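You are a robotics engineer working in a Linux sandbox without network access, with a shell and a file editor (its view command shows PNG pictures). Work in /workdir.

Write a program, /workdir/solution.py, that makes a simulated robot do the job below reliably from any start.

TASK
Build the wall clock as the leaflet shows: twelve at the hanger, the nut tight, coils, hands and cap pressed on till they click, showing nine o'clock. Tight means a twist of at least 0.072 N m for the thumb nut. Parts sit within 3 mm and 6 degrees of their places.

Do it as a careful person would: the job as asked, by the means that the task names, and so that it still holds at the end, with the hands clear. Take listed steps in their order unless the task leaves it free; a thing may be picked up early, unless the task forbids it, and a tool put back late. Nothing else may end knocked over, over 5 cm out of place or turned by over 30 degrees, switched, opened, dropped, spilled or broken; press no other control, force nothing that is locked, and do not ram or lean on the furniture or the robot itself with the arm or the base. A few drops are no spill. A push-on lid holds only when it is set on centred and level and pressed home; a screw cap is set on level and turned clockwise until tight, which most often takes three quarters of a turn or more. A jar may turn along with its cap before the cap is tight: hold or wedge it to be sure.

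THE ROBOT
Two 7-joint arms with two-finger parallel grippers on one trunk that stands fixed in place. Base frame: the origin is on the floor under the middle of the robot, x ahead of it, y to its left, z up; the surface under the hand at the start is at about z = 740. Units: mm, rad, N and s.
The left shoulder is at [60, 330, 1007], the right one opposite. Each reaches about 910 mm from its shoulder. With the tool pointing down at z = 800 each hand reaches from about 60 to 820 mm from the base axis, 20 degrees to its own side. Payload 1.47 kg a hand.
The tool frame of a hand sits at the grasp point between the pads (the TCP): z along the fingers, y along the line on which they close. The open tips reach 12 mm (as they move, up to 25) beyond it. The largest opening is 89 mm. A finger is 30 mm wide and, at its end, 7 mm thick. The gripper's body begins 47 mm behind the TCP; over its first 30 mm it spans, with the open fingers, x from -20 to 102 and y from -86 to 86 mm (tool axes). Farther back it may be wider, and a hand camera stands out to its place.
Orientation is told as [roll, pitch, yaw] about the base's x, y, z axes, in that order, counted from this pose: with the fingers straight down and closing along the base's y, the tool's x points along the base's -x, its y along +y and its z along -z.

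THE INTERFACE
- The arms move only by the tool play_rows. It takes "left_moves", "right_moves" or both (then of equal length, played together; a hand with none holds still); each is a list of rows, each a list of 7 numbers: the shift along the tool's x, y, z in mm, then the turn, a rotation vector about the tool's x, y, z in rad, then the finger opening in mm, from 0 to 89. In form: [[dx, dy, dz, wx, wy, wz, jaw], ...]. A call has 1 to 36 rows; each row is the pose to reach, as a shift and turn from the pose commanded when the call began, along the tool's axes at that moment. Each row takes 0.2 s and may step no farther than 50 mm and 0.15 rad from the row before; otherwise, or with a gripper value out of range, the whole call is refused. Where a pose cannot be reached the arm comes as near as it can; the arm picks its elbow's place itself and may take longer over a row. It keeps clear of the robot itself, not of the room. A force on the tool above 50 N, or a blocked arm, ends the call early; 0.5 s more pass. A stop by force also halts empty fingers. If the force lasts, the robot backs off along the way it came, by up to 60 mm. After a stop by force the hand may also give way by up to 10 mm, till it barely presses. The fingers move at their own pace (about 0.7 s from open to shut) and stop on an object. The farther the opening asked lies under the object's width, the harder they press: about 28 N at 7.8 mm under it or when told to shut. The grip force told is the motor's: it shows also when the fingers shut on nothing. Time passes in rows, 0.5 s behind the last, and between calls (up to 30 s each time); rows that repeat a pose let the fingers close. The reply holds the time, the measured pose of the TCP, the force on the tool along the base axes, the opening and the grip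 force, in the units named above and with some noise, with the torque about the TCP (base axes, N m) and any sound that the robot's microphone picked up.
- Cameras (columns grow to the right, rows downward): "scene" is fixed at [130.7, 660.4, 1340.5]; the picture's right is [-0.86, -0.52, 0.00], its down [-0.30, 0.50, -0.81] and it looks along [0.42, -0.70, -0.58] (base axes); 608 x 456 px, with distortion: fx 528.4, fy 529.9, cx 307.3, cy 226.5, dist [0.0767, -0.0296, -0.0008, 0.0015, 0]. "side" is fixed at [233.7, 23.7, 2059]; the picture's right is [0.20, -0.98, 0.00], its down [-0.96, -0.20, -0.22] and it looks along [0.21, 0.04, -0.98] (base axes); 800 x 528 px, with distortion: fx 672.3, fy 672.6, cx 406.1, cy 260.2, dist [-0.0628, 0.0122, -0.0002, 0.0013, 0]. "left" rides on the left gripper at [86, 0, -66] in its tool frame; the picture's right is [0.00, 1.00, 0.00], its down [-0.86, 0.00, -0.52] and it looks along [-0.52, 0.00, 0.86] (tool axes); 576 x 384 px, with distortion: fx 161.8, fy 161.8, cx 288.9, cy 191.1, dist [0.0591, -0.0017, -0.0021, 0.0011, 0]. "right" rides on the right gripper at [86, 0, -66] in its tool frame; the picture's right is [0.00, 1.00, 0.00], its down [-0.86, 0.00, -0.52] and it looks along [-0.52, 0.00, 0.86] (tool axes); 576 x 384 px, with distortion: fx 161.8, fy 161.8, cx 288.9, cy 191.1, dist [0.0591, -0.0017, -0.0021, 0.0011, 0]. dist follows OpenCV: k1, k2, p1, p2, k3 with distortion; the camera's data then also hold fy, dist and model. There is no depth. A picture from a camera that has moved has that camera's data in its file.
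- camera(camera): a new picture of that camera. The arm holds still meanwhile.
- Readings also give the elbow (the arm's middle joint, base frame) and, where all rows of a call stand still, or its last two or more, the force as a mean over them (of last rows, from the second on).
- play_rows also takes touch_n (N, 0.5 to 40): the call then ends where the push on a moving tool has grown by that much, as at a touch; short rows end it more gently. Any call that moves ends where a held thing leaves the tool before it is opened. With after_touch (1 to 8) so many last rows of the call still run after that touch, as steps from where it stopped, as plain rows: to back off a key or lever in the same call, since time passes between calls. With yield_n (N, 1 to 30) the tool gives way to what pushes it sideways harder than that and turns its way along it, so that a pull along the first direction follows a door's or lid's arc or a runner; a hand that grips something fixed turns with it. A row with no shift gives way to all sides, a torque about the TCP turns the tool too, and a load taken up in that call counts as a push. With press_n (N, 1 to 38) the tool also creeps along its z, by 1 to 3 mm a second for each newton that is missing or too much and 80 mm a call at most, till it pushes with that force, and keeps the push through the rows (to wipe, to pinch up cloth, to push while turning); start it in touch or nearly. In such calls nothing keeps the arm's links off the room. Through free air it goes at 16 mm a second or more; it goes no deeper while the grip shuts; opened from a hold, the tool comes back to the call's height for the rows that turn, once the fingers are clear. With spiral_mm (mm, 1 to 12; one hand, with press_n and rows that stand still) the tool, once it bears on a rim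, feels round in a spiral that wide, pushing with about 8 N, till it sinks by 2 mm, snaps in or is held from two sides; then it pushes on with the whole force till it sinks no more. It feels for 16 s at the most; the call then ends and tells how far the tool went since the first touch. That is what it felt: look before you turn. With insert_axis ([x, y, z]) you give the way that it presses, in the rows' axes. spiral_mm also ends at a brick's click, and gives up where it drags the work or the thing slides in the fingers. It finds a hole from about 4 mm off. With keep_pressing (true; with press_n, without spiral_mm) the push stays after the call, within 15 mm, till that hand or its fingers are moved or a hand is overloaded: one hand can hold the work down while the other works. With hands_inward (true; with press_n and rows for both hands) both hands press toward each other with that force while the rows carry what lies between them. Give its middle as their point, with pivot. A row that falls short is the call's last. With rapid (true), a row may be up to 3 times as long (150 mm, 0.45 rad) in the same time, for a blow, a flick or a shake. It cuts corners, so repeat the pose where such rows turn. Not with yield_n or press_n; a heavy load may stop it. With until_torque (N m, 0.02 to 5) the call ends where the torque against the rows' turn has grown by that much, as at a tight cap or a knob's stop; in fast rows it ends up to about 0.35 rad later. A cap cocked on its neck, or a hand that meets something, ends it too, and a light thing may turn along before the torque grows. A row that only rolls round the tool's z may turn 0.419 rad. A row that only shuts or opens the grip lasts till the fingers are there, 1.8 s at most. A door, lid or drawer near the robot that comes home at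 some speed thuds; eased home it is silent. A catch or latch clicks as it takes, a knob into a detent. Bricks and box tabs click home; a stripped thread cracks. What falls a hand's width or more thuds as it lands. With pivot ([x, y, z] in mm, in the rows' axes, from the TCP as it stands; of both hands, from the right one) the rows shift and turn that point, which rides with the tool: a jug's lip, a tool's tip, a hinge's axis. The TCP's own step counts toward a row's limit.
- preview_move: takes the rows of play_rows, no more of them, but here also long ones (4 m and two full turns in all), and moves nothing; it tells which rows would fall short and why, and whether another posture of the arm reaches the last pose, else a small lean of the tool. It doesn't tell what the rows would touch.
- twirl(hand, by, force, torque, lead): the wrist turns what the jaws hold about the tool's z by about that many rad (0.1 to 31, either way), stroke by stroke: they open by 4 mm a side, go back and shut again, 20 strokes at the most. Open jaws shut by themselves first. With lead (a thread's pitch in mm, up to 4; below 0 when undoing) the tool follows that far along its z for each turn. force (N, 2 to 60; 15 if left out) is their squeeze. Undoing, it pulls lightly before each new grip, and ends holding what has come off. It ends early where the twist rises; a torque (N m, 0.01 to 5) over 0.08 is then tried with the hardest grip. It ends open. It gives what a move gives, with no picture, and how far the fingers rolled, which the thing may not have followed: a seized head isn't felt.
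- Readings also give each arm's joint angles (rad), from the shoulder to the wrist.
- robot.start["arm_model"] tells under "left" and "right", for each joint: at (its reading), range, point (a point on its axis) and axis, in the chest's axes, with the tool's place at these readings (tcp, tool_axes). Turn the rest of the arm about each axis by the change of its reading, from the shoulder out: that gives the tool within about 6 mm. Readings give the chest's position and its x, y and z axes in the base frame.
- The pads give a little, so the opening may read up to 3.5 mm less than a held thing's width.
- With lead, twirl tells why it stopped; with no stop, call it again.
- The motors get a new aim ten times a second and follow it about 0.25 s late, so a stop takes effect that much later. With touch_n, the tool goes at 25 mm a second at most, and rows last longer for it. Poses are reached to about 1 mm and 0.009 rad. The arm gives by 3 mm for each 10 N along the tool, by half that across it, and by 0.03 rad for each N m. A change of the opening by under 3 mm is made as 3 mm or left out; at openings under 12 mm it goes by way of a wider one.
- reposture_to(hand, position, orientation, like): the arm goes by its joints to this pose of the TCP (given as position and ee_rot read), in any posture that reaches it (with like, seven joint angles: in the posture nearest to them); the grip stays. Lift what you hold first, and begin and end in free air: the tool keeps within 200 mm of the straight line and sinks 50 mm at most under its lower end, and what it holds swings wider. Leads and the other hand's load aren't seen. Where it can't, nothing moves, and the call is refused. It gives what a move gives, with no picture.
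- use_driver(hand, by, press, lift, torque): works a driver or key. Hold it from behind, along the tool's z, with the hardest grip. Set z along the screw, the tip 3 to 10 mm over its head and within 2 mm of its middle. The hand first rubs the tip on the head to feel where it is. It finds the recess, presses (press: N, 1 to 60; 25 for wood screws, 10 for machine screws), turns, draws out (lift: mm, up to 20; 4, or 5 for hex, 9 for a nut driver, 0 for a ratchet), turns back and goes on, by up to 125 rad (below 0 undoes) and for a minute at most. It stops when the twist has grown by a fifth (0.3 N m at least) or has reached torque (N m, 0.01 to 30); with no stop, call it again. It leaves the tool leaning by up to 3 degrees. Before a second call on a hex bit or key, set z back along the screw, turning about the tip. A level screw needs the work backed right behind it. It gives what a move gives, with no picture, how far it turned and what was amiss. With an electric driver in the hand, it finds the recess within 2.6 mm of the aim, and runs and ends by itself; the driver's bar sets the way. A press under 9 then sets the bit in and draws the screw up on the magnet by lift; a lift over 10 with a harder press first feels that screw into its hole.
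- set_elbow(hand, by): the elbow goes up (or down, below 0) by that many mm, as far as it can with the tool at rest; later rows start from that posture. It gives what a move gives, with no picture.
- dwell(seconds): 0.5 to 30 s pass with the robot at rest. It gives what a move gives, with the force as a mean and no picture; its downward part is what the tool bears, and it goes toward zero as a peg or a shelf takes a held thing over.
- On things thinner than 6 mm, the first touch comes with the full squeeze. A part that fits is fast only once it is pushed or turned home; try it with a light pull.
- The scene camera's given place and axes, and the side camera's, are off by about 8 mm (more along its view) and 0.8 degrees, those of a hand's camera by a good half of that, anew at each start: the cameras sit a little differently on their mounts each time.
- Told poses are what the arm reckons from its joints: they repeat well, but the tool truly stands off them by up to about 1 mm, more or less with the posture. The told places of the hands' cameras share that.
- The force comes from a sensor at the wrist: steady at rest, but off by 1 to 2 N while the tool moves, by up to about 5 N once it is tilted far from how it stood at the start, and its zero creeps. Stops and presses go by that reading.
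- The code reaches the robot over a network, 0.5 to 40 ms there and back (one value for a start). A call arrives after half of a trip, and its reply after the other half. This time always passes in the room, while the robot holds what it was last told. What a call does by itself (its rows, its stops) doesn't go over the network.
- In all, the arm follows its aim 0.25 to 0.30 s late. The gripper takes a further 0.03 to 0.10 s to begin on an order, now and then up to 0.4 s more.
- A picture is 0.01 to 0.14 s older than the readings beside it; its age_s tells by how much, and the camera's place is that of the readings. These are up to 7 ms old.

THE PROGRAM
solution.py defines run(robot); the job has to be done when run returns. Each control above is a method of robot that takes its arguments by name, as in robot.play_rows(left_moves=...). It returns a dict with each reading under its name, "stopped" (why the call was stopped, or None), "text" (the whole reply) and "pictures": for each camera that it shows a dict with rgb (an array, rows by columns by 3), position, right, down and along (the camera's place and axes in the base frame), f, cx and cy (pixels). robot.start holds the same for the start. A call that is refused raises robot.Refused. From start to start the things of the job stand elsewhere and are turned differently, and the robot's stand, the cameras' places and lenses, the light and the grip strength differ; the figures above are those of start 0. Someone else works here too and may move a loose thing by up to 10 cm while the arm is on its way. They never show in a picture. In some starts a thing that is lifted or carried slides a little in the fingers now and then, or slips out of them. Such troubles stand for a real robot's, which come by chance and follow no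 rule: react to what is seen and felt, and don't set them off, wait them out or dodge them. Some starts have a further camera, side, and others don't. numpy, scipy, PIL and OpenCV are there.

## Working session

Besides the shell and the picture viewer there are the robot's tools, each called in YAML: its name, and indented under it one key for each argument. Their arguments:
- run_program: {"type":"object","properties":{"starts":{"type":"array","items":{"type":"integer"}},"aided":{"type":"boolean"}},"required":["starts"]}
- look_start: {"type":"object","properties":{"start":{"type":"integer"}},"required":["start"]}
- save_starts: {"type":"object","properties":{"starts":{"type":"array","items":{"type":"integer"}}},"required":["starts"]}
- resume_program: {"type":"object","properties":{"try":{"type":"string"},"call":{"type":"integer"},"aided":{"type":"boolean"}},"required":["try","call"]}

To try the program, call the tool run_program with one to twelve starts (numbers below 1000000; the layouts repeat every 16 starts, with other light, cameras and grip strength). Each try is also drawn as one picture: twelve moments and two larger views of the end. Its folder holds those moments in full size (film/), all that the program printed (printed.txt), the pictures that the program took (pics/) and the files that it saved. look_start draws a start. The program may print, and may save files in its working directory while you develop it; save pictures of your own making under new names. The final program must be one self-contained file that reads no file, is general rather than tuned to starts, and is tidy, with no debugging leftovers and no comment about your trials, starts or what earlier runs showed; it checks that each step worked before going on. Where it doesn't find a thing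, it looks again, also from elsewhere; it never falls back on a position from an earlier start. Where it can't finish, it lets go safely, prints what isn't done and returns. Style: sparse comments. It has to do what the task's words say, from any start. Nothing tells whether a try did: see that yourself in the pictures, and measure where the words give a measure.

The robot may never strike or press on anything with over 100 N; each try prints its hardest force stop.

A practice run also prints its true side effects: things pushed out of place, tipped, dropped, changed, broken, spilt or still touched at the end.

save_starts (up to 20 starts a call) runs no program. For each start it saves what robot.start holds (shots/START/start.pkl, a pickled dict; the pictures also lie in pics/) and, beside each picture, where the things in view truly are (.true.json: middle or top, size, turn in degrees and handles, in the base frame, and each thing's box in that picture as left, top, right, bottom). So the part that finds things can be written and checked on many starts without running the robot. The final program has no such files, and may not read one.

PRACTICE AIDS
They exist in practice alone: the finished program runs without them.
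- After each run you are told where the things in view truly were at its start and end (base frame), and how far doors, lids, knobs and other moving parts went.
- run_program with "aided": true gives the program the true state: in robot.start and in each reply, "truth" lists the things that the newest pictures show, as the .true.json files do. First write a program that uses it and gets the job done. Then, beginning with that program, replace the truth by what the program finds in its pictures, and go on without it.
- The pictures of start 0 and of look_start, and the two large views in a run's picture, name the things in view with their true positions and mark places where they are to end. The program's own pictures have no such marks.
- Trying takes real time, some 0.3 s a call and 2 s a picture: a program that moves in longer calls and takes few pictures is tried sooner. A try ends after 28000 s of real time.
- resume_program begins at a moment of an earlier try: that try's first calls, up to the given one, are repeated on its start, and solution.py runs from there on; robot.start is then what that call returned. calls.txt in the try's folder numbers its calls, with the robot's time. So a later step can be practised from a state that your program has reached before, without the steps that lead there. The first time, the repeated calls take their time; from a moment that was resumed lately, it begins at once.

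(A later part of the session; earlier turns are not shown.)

```bash
cd /workdir && ls && wc -l p*.py dev2.py devlog.py && cat p1_base.py p2_shapes.py
```

```text
__pycache__
ba.py
cal0.pkl
cal0.py
cal1.pkl
cal1.py
cal2.py
clean.py
core.py
dev2.py
devlog.py
e.py
e1.py
e2.py
e3.py
e4.py
e5.py
f1.py
film.py
h.py
kin.py
lay.py
lg.sh
lib0.py
mk.sh
mounts.pkl
o1.txt
o2.txt
old1
p1_base.py
p2_shapes.py
p3_view.py
p4_arm.py
p5_find.py
p6_bench.py
p6_read.py
p7_job.py
pics
runs
s1.py
s10.py
s11.py
s12.py
s13.py
s14.py
s15.py
s16.py
s17.py
s18.py
s19.py
s2.py
s3.py
s4.py
s5.py
s6.py
s7.py
s8.py
s9.py
shots
solution.py
start0
t2.py
t3.py
tools.py
v
  106 p1_base.py
  160 p2_shapes.py
  170 p3_view.py
  144 p4_arm.py
  228 p5_find.py
  228 p6_bench.py
  106 p6_read.py
  350 p7_job.py
   74 dev2.py
   30 devlog.py
 1596 total
import itertools
import math
from functools import cached_property

import cv2
import numpy as np
from scipy import ndimage
from scipy.spatial.transform import Rotation

DOWN = np.diag([-1.0, 1.0, -1.0])
UP = np.array([0.0, 0.0, 1.0])
LENS_PLACE = np.array([86.3, 0.0, -66.5])
LENS_AXES = np.array([[0, -0.856, -0.517], [1, 0, 0], [0, -0.517, 0.856]])
rad = math.radians


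def vec(*values):
    return np.array(values, float)


def unit(v):
    return v / np.linalg.norm(v, axis=-1, keepdims=True)


def wrap(angle, period=2 * math.pi):
    return (angle + period / 2) % period - period / 2


def heading(angle):
    return vec(math.cos(angle), math.sin(angle), 0)


def bearing(v):
    return math.atan2(v[1], v[0])


def spin(rotvec):
    return cv2.Rodrigues(np.asarray(rotvec, float))[0]


def spin_of(matrix):
    return Rotation.from_matrix(matrix).as_rotvec()


def leaning(towards, tilt, yaw=0.0):
    return spin(heading(towards + math.pi / 2) * tilt) @ spin(UP * yaw)


def tool_axes(azimuth, tilt=0.0):
    """Fingers down with the camera toward azimuth; a positive tilt raises the camera."""
    return spin(UP * (azimuth + math.pi)) @ spin([0, tilt, 0]) @ DOWN


def tip_depth(jaw):
    return math.sqrt(55.0 ** 2 - (jaw / 2 - 9) ** 2) - 30.04


def straight(start, goal, step=40.0):
    shift, turn = goal[0] - start[0], spin_of(goal[1] @ start[1].T)
    count = max(1, math.ceil(np.linalg.norm(shift) / step), math.ceil(np.linalg.norm(turn) / 0.14))
    return [(start[0] + shift * k / count, spin(turn * k / count) @ start[1]) for k in range(1, count + 1)]


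class Chain:
    def __init__(self, start, side):
        model = start["arm_model"][side]
        chest, origin = np.array(start["chest axes"]).T, np.array(start["chest position"])
        self.at, self.range = np.array(model["at"]), np.array(model["range"])
        self.points = np.array(model["point"] + [model["tcp"]]) @ chest.T + origin
        self.axes = unit(np.array(model["axis"]) @ chest.T)
        self.tool = Rotation.from_matrix(chest @ np.array(model["tool_axes"]).T).as_matrix()

    def forward(self, q):
        turned, points, axes = np.eye(3), [self.points[0]], []
        for i in range(7):
            axes.append(turned @ self.axes[i])
            turned = turned @ spin(self.axes[i] * (q[i] - self.at[i]))
            points.append(points[-1] + turned @ (self.points[i + 1] - self.points[i]))
        return np.array(points), np.array(axes), turned @ self.tool

    def solve(self, p, axes, q):
        q = np.array(q, float)
        for _ in range(40):
            points, joint_axes, tool = self.forward(q)
            error = np.r_[(p - points[7]) / 300, spin_of(axes @ tool.T), -q[2]]
            if np.abs(error).max() < 5e-4:
                return q
            jac = np.vstack([np.cross(joint_axes, points[7] - points[:7]).T / 300, joint_axes.T, np.eye(7)[2]])
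            step = np.linalg.solve(jac.T @ jac + 1e-4 * np.eye(7), jac.T @ error)
            q += step * min(1, 0.4 / np.abs(step).max())
        return None

    def posture(self, p, axes):
        """Joint angles with the elbow straight up, or None where the pose is out of easy reach."""
        azimuth = bearing(p - 247 * axes[:, 2] - self.points[0])
        q = vec(azimuth * self.axes[0][2], 0.4, 0, 1.7, 0, 1.0, 0)
        _, joint_axes, tool = self.forward(q)
        q[6] = spin_of(axes @ tool.T) @ joint_axes[6]
        q = self.solve(p, axes, q)
        if q is None:
            return None
        q = wrap(q)
        inside = (q > self.range[:, 0] + 0.1) & (q < self.range[:, 1] - 0.1)
        return q if inside.all() and q[3] > 0.62 else None


def line(a, b, gap=1.5):
    a, b = np.array(a, float), np.array(b, float)
    count = max(2, round(np.linalg.norm(b - a) / gap))
    shares = (np.arange(count)[:, None] + 0.5) / count
    return np.c_[a + shares * (b - a), np.tile(unit(b - a), (count, 1))]


def circle(centre, radius, axis=UP, gap=1.5):
    angles = np.linspace(0, 2 * math.pi, int(np.clip(2 * math.pi * radius / gap, 10, 120)), endpoint=False)[:, None]
    first = unit(np.cross(axis, vec(0.31, 0.89, 0.13)))
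    outward = np.cos(angles) * first + np.sin(angles) * np.cross(axis, first)
    return np.c_[centre + radius * outward, np.cross(axis, outward)]


class Tube:
    """Solids give their distance to points, and the edges seen from an eye as rows of point and tangent."""

    def __init__(self, radius, low, high, hole=0.0, at=(0.0, 0.0)):
        self.radius, self.low, self.high, self.hole, self.at = radius, low, high, hole, vec(*at, 0)
        self.rims = np.vstack([circle(self.at + z * UP, r) for z in (low, high) for r in (radius, hole) if r])

    def distance(self, p):
        r = np.hypot(p[..., 0] - self.at[0], p[..., 1] - self.at[1])
        across = np.maximum(r - self.radius, self.hole - r) if self.hole else r - self.radius
        return np.maximum(across, np.maximum(self.low - p[..., 2], p[..., 2] - self.high))

    def edges(self, eye):
        towards = eye - self.at
        swing = math.acos(min(1, self.radius / max(1e-6, math.hypot(*towards[:2]))))
        feet = [self.at + self.radius * heading(bearing(towards) + side * swing) for side in (-1, 1) if swing]
        return np.vstack([self.rims] + [line(foot + self.low * UP, foot + self.high * UP) for foot in feet])


class Prism:
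    def __init__(self, corners, low, high, gap=2.0):
        self.low, self.high = low, high
        feet = np.c_[corners, np.zeros(len(corners))]
        ends = np.roll(feet, -1, 0)
        self.normals = unit(np.cross(ends - feet, UP))
        self.levels = (self.normals * feet).sum(1)
        self.lines = np.vstack([line(a + z * UP, b + z * UP, gap) for a, b in zip(feet, ends) for z in (low, high)]
                               + [line(a + low * UP, a + high * UP, gap) for a in feet if high - low > 5])

    def distance(self, p):
        return np.maximum((p @ self.normals.T - self.levels).max(-1), np.maximum(self.low - p[..., 2], p[..., 2] - self.high))

    def edges(self, eye):
        return self.lines


def box(xs, ys, zs, gap=3.0):
    return Prism([(xs[0], ys[0]), (xs[1], ys[0]), (xs[1], ys[1]), (xs[0], ys[1])], *zs, gap)


def pointer(half, shoulder, length, thick):
    return Prism([(4, -half), (shoulder, -half), (length, 0), (shoulder, half), (4, half)], 0, thick, 1.5)


class Ball:
    def __init__(self, radius, z, cut=None):
        self.radius, self.centre = radius, z * UP
        self.cut = z - radius if cut is None else cut

    def distance(self, p):
        return np.maximum(np.linalg.norm(p - self.centre, axis=-1) - self.radius, self.cut - p[..., 2])

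    def edges(self, eye):
        outline = circle(self.centre, self.radius, unit(eye - self.centre), 1.0)
        rim = circle(self.cut * UP, math.sqrt(max(0.01, self.radius ** 2 - (self.centre[2] - self.cut) ** 2)), gap=1.0)
        facing = ((rim[:, :3] - self.centre) * (eye - rim[:, :3])).sum(1) > 0
        shown = (facing != (eye[2] < self.cut)) & (self.cut > self.centre[2] - self.radius)
        return np.vstack([outline[outline[:, 2] > self.cut], rim[shown]])


class Marks:
    def __init__(self, *rows):
        self.rows = np.vstack(rows)

    def distance(self, p):
        return np.full(p.shape[:-1], 999.0)

    def edges(self, eye):
        return self.rows


class Body:
    """Solids at a pose; a body can itself be a solid of another."""

    def __init__(self, kind, p, axes=np.eye(3), solids=None):
        self.kind, self.p, self.axes = kind, np.array(p, float), axes
        self.solids = solids or SOLIDS[kind]
        self.score = 0.0

    @property
    def middle(self):
        return self.world(MIDDLES.get(self.kind, 0 * UP))

    @property
    def tilt(self):
        return math.acos(np.clip(self.axes[2, 2], -1, 1))

    @property
    def yaw(self):
        return bearing(self.axes[:, 0])

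    def copy(self):
        return Body(self.kind, self.p, self.axes, self.solids)

    def skin(self):
        rows = np.vstack([solid.edges(vec(*eye) * 999) for solid in self.solids for eye in ((1, 0, 0), (0, 1, 0), (1, 1, 0))])
        return self.world(np.unique(rows[:, :3].round(1), axis=0))

    def within(self, p, axes):
        return Body(self.kind, (self.p - p) @ axes, axes.T @ self.axes, self.solids)

    def riding(self, p, axes):
        return Body(self.kind, p + axes @ self.p, axes @ self.axes, self.solids)

    def world(self, local):
        return self.p + local @ self.axes.T

    def distance(self, points):
        local = (points - self.p) @ self.axes
        return np.min([solid.distance(local) for solid in self.solids], 0)

    def edges(self, eye):
        rows = np.vstack([solid.edges((eye - self.p) @ self.axes) for solid in self.solids])
        points, tangents = self.world(rows[:, :3]), rows[:, 3:] @ self.axes.T
        return np.c_[points, tangents][~self.hides(points, eye)]

    def hides(self, points, eye):
        steps = vec(0.6, 1.4, 2.5, 4, 6.5, 10, 14, 19, 25, 33, 42)[:, None, None]
        return self.distance(points + steps * unit(eye - points)).min(0) < -0.12


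# Each part stands on its own z = 0; its x points to twelve, or along a clock hand.
PINS = [60 * heading(k * math.pi / 2) for k in range(4)]
BAY = [box(sorted((x0 - 8, x1 - 8)), sorted((side * y0, side * 32)), (8, 16.6))
       for side in (1, -1) for x0, x1, y0 in ((-32, 32, 28.75), (28.75, 32, 14), (-28.75, -32, 14))]
SHAFT = [Tube(4, 15, 28.7), Tube(2.6, 28.7, 36.8), Tube(1.5, 36.8, 48.4)]
SOLIDS = {
    "board": [box((-140, 140), (-280, 280), (-12, 0), 8)],
    "case": [Tube(78, 8, 23.4, 70), box((76, 104), (-12, 12), (18, 20)), *BAY,
             *[Tube(r, low, high, at=pin[:2]) for pin in PINS for r, low, high in ((6.2, 8, 24), (2.8, 24, 33.6))]],
    "face": [Tube(80, 0, 4), Tube(79, 4, 12, 72.5)],
    "dial": [Marks(circle(4 * UP, 4.05, gap=1.0), *[circle(pin + 4 * UP, 3.35, gap=1.0) for pin in PINS])],
    "movement": [box((-35.6, 19.4), (-27.5, 27.5), (0, 15)), *SHAFT],
    "coil": [Tube(10.4, 0, 8, 3.0), Ball(4.5, 11.9)],
    "nut": [Tube(10.9, 0, 7.5, 4.3)],
    "hour": [Tube(6.9, 0, 6.8, 2.7), pointer(2.4, 25.5, 31, 3.6)],
    "minute": [Tube(5.9, 0, 6.7, 1.7), pointer(2.25, 37.3, 45.5, 3.8)],
    "cap": [Ball(6.5, 5.0, 0)],
    "pin": [Tube(2.8, 4, 9.6)],
    "shaft": SHAFT,
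    "spot": [Tube(11, 0, 17)],
}
MIDDLES = {"movement": vec(-8, 0, 8), "coil": vec(0, 0, 5), "nut": vec(0, 0, 4), "hour": vec(7, 0, 3),
           "minute": vec(14, 0, 3), "cap": vec(0, 0, 5)}
```

```bash
cd /workdir && cat p3_view.py p4_arm.py
```

```text
FAINT = 0.04
TINTS = np.float32([[0.33, 0.33, 0.33], [0.8, 0, -0.8], [-0.4, 0.8, -0.4]])


def sample(image, pixels):
    flat = np.asarray(pixels, np.float32).reshape(-1, 2)
    padded = np.vstack([flat, np.zeros((-len(flat) % 512, 2), np.float32)]).reshape(-1, 512, 2)
    values = cv2.remap(image, padded, None, cv2.INTER_LINEAR, borderMode=cv2.BORDER_REPLICATE)
    return values.reshape(-1, *image.shape[2:])[:len(flat)].reshape(np.shape(pixels)[:-1] + image.shape[2:])


def finger_hulls(jaw):
    half, tip = jaw / 2, tip_depth(jaw)
    blocks = [(16.5, [(half - 0.5, tip), (half + 7.5, tip), (half - 0.5, tip - 40), (half + 7.5, tip - 40)]),
              (13, [(half + 7, tip - 12), (half + 13, tip - 14), (half + 3, tip - 42), (half + 15, tip - 42)]),
              (18, [(half + 2, tip - 36), (half + 16, tip - 34), (half + 24, tip - 58), (64, -70), (9, -70)]),
              (28, [(0, -46), (50, -46), (0, -70), (50, -70)])]
    return [vec(*[(x, side * y, z) for y, z in corners for x in (-width, width)])
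            for side in (1, -1) for width, corners in blocks]


class View:
    def __init__(self, picture, tcp, tool, jaw, mount):
        self.rgb = np.asarray(picture["rgb"])[..., :3].astype(np.float32)
        self.focal = vec(picture["f"], picture.get("fy", picture["f"]))
        self.centre = vec(picture["cx"], picture["cy"])
        self.dist = np.asarray(picture.get("dist", np.zeros(5)), float)
        self.tcp, self.tool, self.jaw = tcp, tool, jaw
        self.set_mount(mount)

    def set_mount(self, mount):
        self.place = self.tcp + self.tool @ (LENS_PLACE + mount[:3])
        self.axes = self.tool @ spin(mount[3:6]) @ LENS_AXES
        self.open = np.zeros(self.rgb.shape[:2], np.uint8)
        self.open[4:-4, 4:-4] = 1
        for hull in finger_hulls(self.jaw):
            pixels = cv2.convexHull(np.int32(self.project(self.tcp + hull @ self.tool.T) * 16))
            cv2.fillConvexPoly(self.open, pixels, 0, shift=4)

    def project(self, points):
        local = (points - self.place) @ self.axes
        depth = np.maximum(local[..., 2], 1e-3)
        x, y = np.clip(local[..., 0] / depth, -3, 3), np.clip(local[..., 1] / depth, -3, 3)
        k1, k2, p1, p2, k3 = self.dist
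        r2 = np.minimum(x * x + y * y, 9.0)
        gain = 1 + r2 * (k1 + r2 * (k2 + r2 * k3))
        u = x * gain + 2 * p1 * x * y + p2 * (r2 + 2 * x * x)
        v = y * gain + p1 * (r2 + 2 * y * y) + 2 * p2 * x * y
        return np.stack([u, v], -1) * self.focal + self.centre

    def rays(self, pixels):
        flat = (np.asarray(pixels, float).reshape(-1, 1, 2) - self.centre) / self.focal
        flat = cv2.undistortPointsIter(flat, np.eye(3), self.dist, None, None, (3, 30, 1e-7)).reshape(-1, 2)
        return unit(np.c_[flat, np.ones(len(flat))] @ self.axes.T).reshape(np.shape(pixels)[:-1] + (3,))

    def sees(self, points):
        """Whether points are in the picture and not behind a finger."""
        return sample(self.open, self.project(points)) > 0

    def colours(self, points):
        return sample(self.rgb, self.project(points))

    @cached_property
    def tensor(self):
        """Squared relative contrast by doubled direction, at twice the picture's size."""
        fine = cv2.GaussianBlur(cv2.resize(self.rgb, None, fx=2, fy=2, interpolation=cv2.INTER_CUBIC), (0, 0), 1.1)
        light = cv2.GaussianBlur(fine.mean(2), (0, 0), 6) + 20
        fine = cv2.transform(fine, TINTS)
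        gx, gy = cv2.Sobel(fine, -1, 1, 0) / 4, cv2.Sobel(fine, -1, 0, 1) / 4
        return np.dstack([(gx * gx - gy * gy).sum(2), 2 * (gx * gy).sum(2)]) / light[..., None] ** 2

    @cached_property
    def soft_tensor(self):
        size = np.linalg.norm(self.tensor, axis=-1, keepdims=True)
        return cv2.resize(cv2.GaussianBlur(self.tensor / (size + 4 * FAINT ** 2), (0, 0), 1.5), None, fx=0.5, fy=0.5)

    def edge_normals(self, points, tangents):
        pixels = self.project(points)
        along = unit(self.project(points + 0.3 * tangents) - pixels + 1e-9)
        x, y = along[:, 1], -along[:, 0]
        return pixels, np.c_[x, y], np.c_[x * x - y * y, 2 * x * y]

    def edge_offsets(self, points, tangents, reach):
        """For each model edge point: the way across the edge, how far along it the picture's edge lies
        (mm), the pixels per mm, and how clear that edge is (0 to 1)."""
        across = unit(np.cross(points - self.place, tangents))
        pixels, normal, twice = self.edge_normals(points, tangents)
        scale = ((self.project(points + 0.3 * across) - pixels) * normal).sum(-1) / 0.3
        steps = np.arange(-math.ceil(reach * 3) - 1, math.ceil(reach * 3) + 2) / 2
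        tensor = sample(self.tensor, 2 * (pixels[:, None] + steps[:, None] * normal[:, None]) + 0.5)
        energy = np.sqrt(np.maximum((tensor * twice[:, None]).sum(-1), 0))
        before, middle, after = energy[:, :-2], energy[:, 1:-1], energy[:, 2:]
        peak = (middle > before) & (middle >= after)
        places = steps[1:-1] + 0.25 * (after - before) / np.maximum(2 * middle - before - after, 1e-9) * peak
        clear = peak * middle ** 2 / (middle ** 2 + FAINT ** 2)
        best = np.arange(len(points)), (clear * middle ** 0.3 * np.exp(-0.5 * (places / reach) ** 2)).argmax(1)
        return across * np.sign(scale)[:, None], places[best] / np.abs(scale), np.abs(scale), clear[best]


FINGER_EDGES = np.vstack([line((-14.4, 0.27, -20), (-14.4, 0.27, -7), 1), line((-10, 0.3, -1.15), (9, 0.3, -1.15), 1),
                          line((16, 3, -2.6), (16, 5.5, -2.6), 1), line((16, 6.8, -5), (16, 6.8, -13), 1)])


def edge_terms(view, points, tangents, reach):
    """Least-squares terms in pixels: the move of a point across its edge, the miss, and a weight."""
    across, offset, scale, clear = view.edge_offsets(points, tangents, reach)
    return across * scale[:, None], offset * scale, clear / (1 + (2 * offset * scale / reach) ** 2)


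def seen_edges(body, view, others=()):
    points, tangents = np.hsplit(body.edges(view.place), 2)
    keep = view.sees(points)
    for other in others:
        keep &= ~other.hides(points, view.place)
    return points[keep], tangents[keep]


FREE = np.eye(6)
SHIFTS, FLAT = FREE[:3], FREE[[0, 1, 5]]


def fit(body, views, reaches=(3, 2, 1.2, 0.8), freedom=FREE, others=()):
    """Draws the body's edges onto those in the pictures; freedom's rows are the allowed shifts and turns."""
    for reach in reaches:
        middle = body.middle
        normal, push, agree, count = np.diag([1, 1, 1, 60, 60, 60]) * 0.5 / reach, np.zeros(6), 0.0, 1e-9
        for view in views:
            points, tangents = seen_edges(body, view, others)
            if len(points) > 3:
                across, miss, weight = edge_terms(view, points, tangents, reach)
                jac = np.c_[across, np.cross(points - middle, across)]
                normal, push = normal + jac.T @ (jac * weight[:, None]), push + jac.T @ (weight * miss)
                agree, count = agree + weight.sum(), count + len(points)
        step = freedom.T @ np.linalg.solve(freedom @ normal @ freedom.T, freedom @ push)
        body.axes = spin(step[3:]) @ body.axes
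        body.p = body.p + middle + step[:3] - body.middle
        body.score = agree / count
    return body


def finger_points(view):
    rows = np.vstack([(FINGER_EDGES + vec(0, view.jaw / 2, tip_depth(view.jaw), 0, 0, 0)) * vec(1, side, 1, 1, side, 1)
                      for side in (1, -1)])
    return view.tcp + rows[:, :3] @ view.tool.T, rows[:, 3:] @ view.tool.T


def calibrate(mount, finger_views, dial=None, dial_views=()):
    """The camera's shift and turn on its mount, from the fingers' outlines and the dial's holes."""
    level = dial.p[2] if dial else 0
    stiff = np.r_[[0.04] * 3, [1.2e4] * 3, 0, 0, 0.5, 0] + 1e-6
    for reach in ((8, 6, 4) if dial is None else ()) + (2.5, 2, 1.5, 1, 0.8):
        normal = np.diag(stiff)
        push = -stiff * np.r_[mount, 0, 0, dial.p[2] - level if dial else 0, 0]
        for view in [*finger_views, *dial_views]:
            view.set_mount(mount)
            on_dial = view in dial_views
            points, tangents = seen_edges(dial, view) if on_dial else finger_points(view)
            if len(points):
                across, miss, weight = edge_terms(view, points, tangents, reach)
                moved = np.c_[across, np.cross(points - dial.p, across)[:, 2]] if on_dial else np.zeros((len(miss), 4))
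                jac = np.c_[-across @ view.tool, -np.cross(points - view.place, across) @ view.tool, moved]
                weight = weight * (0.3 if on_dial else 1.0)
                normal, push = normal + jac.T @ (jac * weight[:, None]), push + jac.T @ (weight * miss)
        step = np.linalg.solve(normal, push)
        mount = mount + step[:6]
        if dial:
            dial.p, dial.axes = dial.p + step[6:9], spin(step[9] * UP) @ dial.axes
    return mount




TABLE, BOARD_TOP, LOOSE_TOP = 740.0, 752.0, 770.0
NAMES = {"movement": "movement", "face": "face", "dial": "face", "coil": "coil", "nut": "nut", "hour": "hour hand",
         "minute": "minute hand", "cap": "cap"}


class Trouble(Exception):
    """A step went wrong in a way that another attempt may mend."""


class Unfinished(Exception):
    """The job can't go on."""


class Arm:
    def __init__(self, robot, side):
        self.robot, self.side = robot, side
        self.chain = Chain(robot.start, side)
        self.shoulder = self.chain.points[0]
        self.mount, self.finger_views = np.zeros(6), []
        self.jaw, self.held, self.held_width, self.clicked = 89.0, None, 0.0, False
        self.read(robot.start)

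    def read(self, reply, path=None):
        """Takes in a reply. Rows count from the commanded pose, so that is tracked beside the reached one."""
        self.stopped, text = reply.get("stopped"), reply.get("text", "")
        self.clicked |= "snap" in text
        self.p = np.array(reply[self.side + "_position"], float)
        self.axes = Rotation.from_euler("xyz", reply[self.side + "_ee_rot"]).as_matrix() @ DOWN
        self.width = reply[self.side + "_gripper_width"]
        self.force = np.array(reply[self.side + "_force"], float)
        self.q = np.array(reply[self.side + "_joint angles"], float)
        aim = None
        if path and "out of reach" not in text and "now the measured" not in text:
            aim = path[-1]
            if self.stopped:
                fine = [pose for a, b in zip(path, path[1:]) for pose in straight(a, b, 0.25)]
                aim = min(fine, key=lambda pose: np.linalg.norm(pose[0] - self.p))
        if aim is None or np.linalg.norm(aim[0] - self.p) > 2.5:
            self.aim, self.aim_axes, self.doubt = self.p, self.axes, 1.0
        elif np.linalg.norm(aim[0] - path[0][0]) > 0.3 or len(path) == 1:
            share = self.doubt / (self.doubt + 1)
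            self.aim = aim[0] + share * (self.p - aim[0])
            self.aim_axes = spin(share * spin_of(self.axes @ aim[1].T)) @ aim[1]
            self.doubt = share + 0.03
        else:
            self.aim, self.aim_axes = aim
        if self.held and (self.width < self.held_width - 2.5 or "left the tool" in text):
            raise Trouble(f"the {NAMES[self.held.kind]} slipped in the fingers")
        return text

    def play(self, poses, jaw=None, **options):
        self.jaw = self.jaw if jaw is None else float(np.clip(jaw, 0, 89))
        rows = [[*map(float, self.aim_axes.T @ (p - self.aim)), *map(float, spin_of(self.aim_axes.T @ axes)), self.jaw]
                for p, axes in poses]
        path = None if "press_n" in options else [(self.aim, self.aim_axes)] + poses
        self.read(self.robot.play_rows(**{self.side + "_moves": rows}, **options), path)

    def follow(self, poses, jaw=None, **options):
        while poses:
            turns = [np.linalg.norm(spin_of(self.aim_axes.T @ axes)) for _, axes in poses[:36]]
            count = next((k for k, turn in enumerate(turns) if turn > 2.8), len(turns))
            self.play(poses[:count], jaw, **options)
            if self.stopped or count == len(poses):
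                return
            poses = straight((self.aim, self.aim_axes), poses[count]) + poses[count + 1:]

    def move(self, p=None, axes=None, jaw=None, step=40.0, hold=0, **options):
        goal = (self.aim if p is None else p, self.aim_axes if axes is None else axes)
        self.follow(straight((self.aim, self.aim_axes), goal, step) + [goal] * hold, jaw, **options)

    def lower(self, p, slow=8.0, touch=4.0, step=1.2):
        """Goes straight to p, the last stretch slowly, unless something is touched; tells how far short it ended."""
        start, way = (self.aim, self.aim_axes), p - self.aim
        near = (p - way * min(1, slow / (np.linalg.norm(way) + 1e-9)), self.aim_axes)
        self.follow(straight(start, near, 4.5) + straight(near, (p, self.aim_axes), step), touch_n=touch)
        return self.p[2] - p[2]

    def press(self, force):
        """Pushes down and eases off again, aiming a little toward the shoulder because the loaded arm stretches out."""
        way = self.aim_axes.T @ unit(0.36 * unit((self.shoulder - self.p) * vec(1, 1, 0)) - UP)
        self.move(hold=5, press_n=force, insert_axis=way.tolist())
        self.move(hold=7, press_n=1.0, insert_axis=way.tolist())

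    def grip(self, jaw):
        self.move(jaw=jaw, hold=2)

    @property
    def carried(self):
        return self.held.riding(self.p, self.axes)

    def perch(self, p, axes, height):
        """A reachable pose above the given one, drawn toward the shoulder where need be."""
        inward = unit((self.shoulder - p) * vec(1, 1, 0))
        for back in (0, 10, 20, 40, 70, 110, -30, -60):
            high = vec(p[0], p[1], max(p[2], height)) + back * inward
            q = self.chain.posture(high, axes)
            if q is not None:
                return high, q
        return vec(p[0], p[1], max(p[2], height)), self.q

    def travel(self, p, axes, peaks, jaw=None):
        """Up, over by the joints so that the wrist never turns through its stop, and down; a load is kept low."""
        slant = math.acos(np.clip(-max(axes[2, 2], self.axes[2, 2]), -1, 1))
        spread, hang, step = math.inf, 36.0, 40.0
        if self.held:
            skin = self.held.skin()
            extent = np.linalg.norm(skin[:, :2], axis=1).max()
            hang, step = max(25, skin[:, 2].max()) + 8 + extent * (0.15 + math.sin(slant)), 20.0
            spread = 55 + extent if slant < rad(20) else spread

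        def level(place):
            near = np.linalg.norm((peaks - place)[:, :2], axis=1) < spread
            return peaks[near, 2].max(initial=LOOSE_TOP) + hang + 25 * (slant > rad(36))

        first, q0 = self.perch(self.aim, self.aim_axes, level(self.aim))
        last, q1 = self.perch(p, axes, level(p))
        if abs(self.q[2]) > 0.45 or np.abs(self.q - q0)[[0, 4, 6]].max() > 0.9:
            self.move(first, step=20)
            first = first + 50 * UP
            self.reposture(first, self.aim_axes, q0)
        poses = straight((self.aim, self.aim_axes), (first, self.aim_axes), 20)
        count = max(np.abs(q1 - q0).max() / 0.4, np.linalg.norm(last - first) / (step - 2))
        for share in np.linspace(0, 1, 2 + int(count))[1:-1]:
            points, _, tool = self.chain.forward(q0 + share * (q1 - q0))
            poses += straight(poses[-1], (vec(*points[7, :2], max(points[7, 2], level(points[7]))), tool), step)
        poses += straight(poses[-1], (last, axes), step) + [(last, axes)]
        self.follow(poses + straight(poses[-1], (p, axes), 20), jaw)
        if not self.stopped and 2.5 < np.linalg.norm(self.p - p) < 25:
            self.move(p, axes, step=10, touch_n=6.0)
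        if np.linalg.norm(self.p - p) > 4:
            raise Trouble(f"the {self.side} arm stopped short")

    def reposture(self, p, axes, q):
        angles = Rotation.from_matrix(axes @ DOWN).as_euler("xyz")
        reply = self.robot.reposture_to(hand=self.side, position=p.tolist(), orientation=angles.tolist(), like=q.tolist())
        self.doubt = 0.2
        self.read(reply, [(p, axes)])

    def look(self):
        reply = self.robot.camera(camera=self.side)
        self.clicked |= "snap" in reply.get("text", "")
        return View(reply["pictures"][self.side], self.p, self.axes, self.width, self.mount)
```

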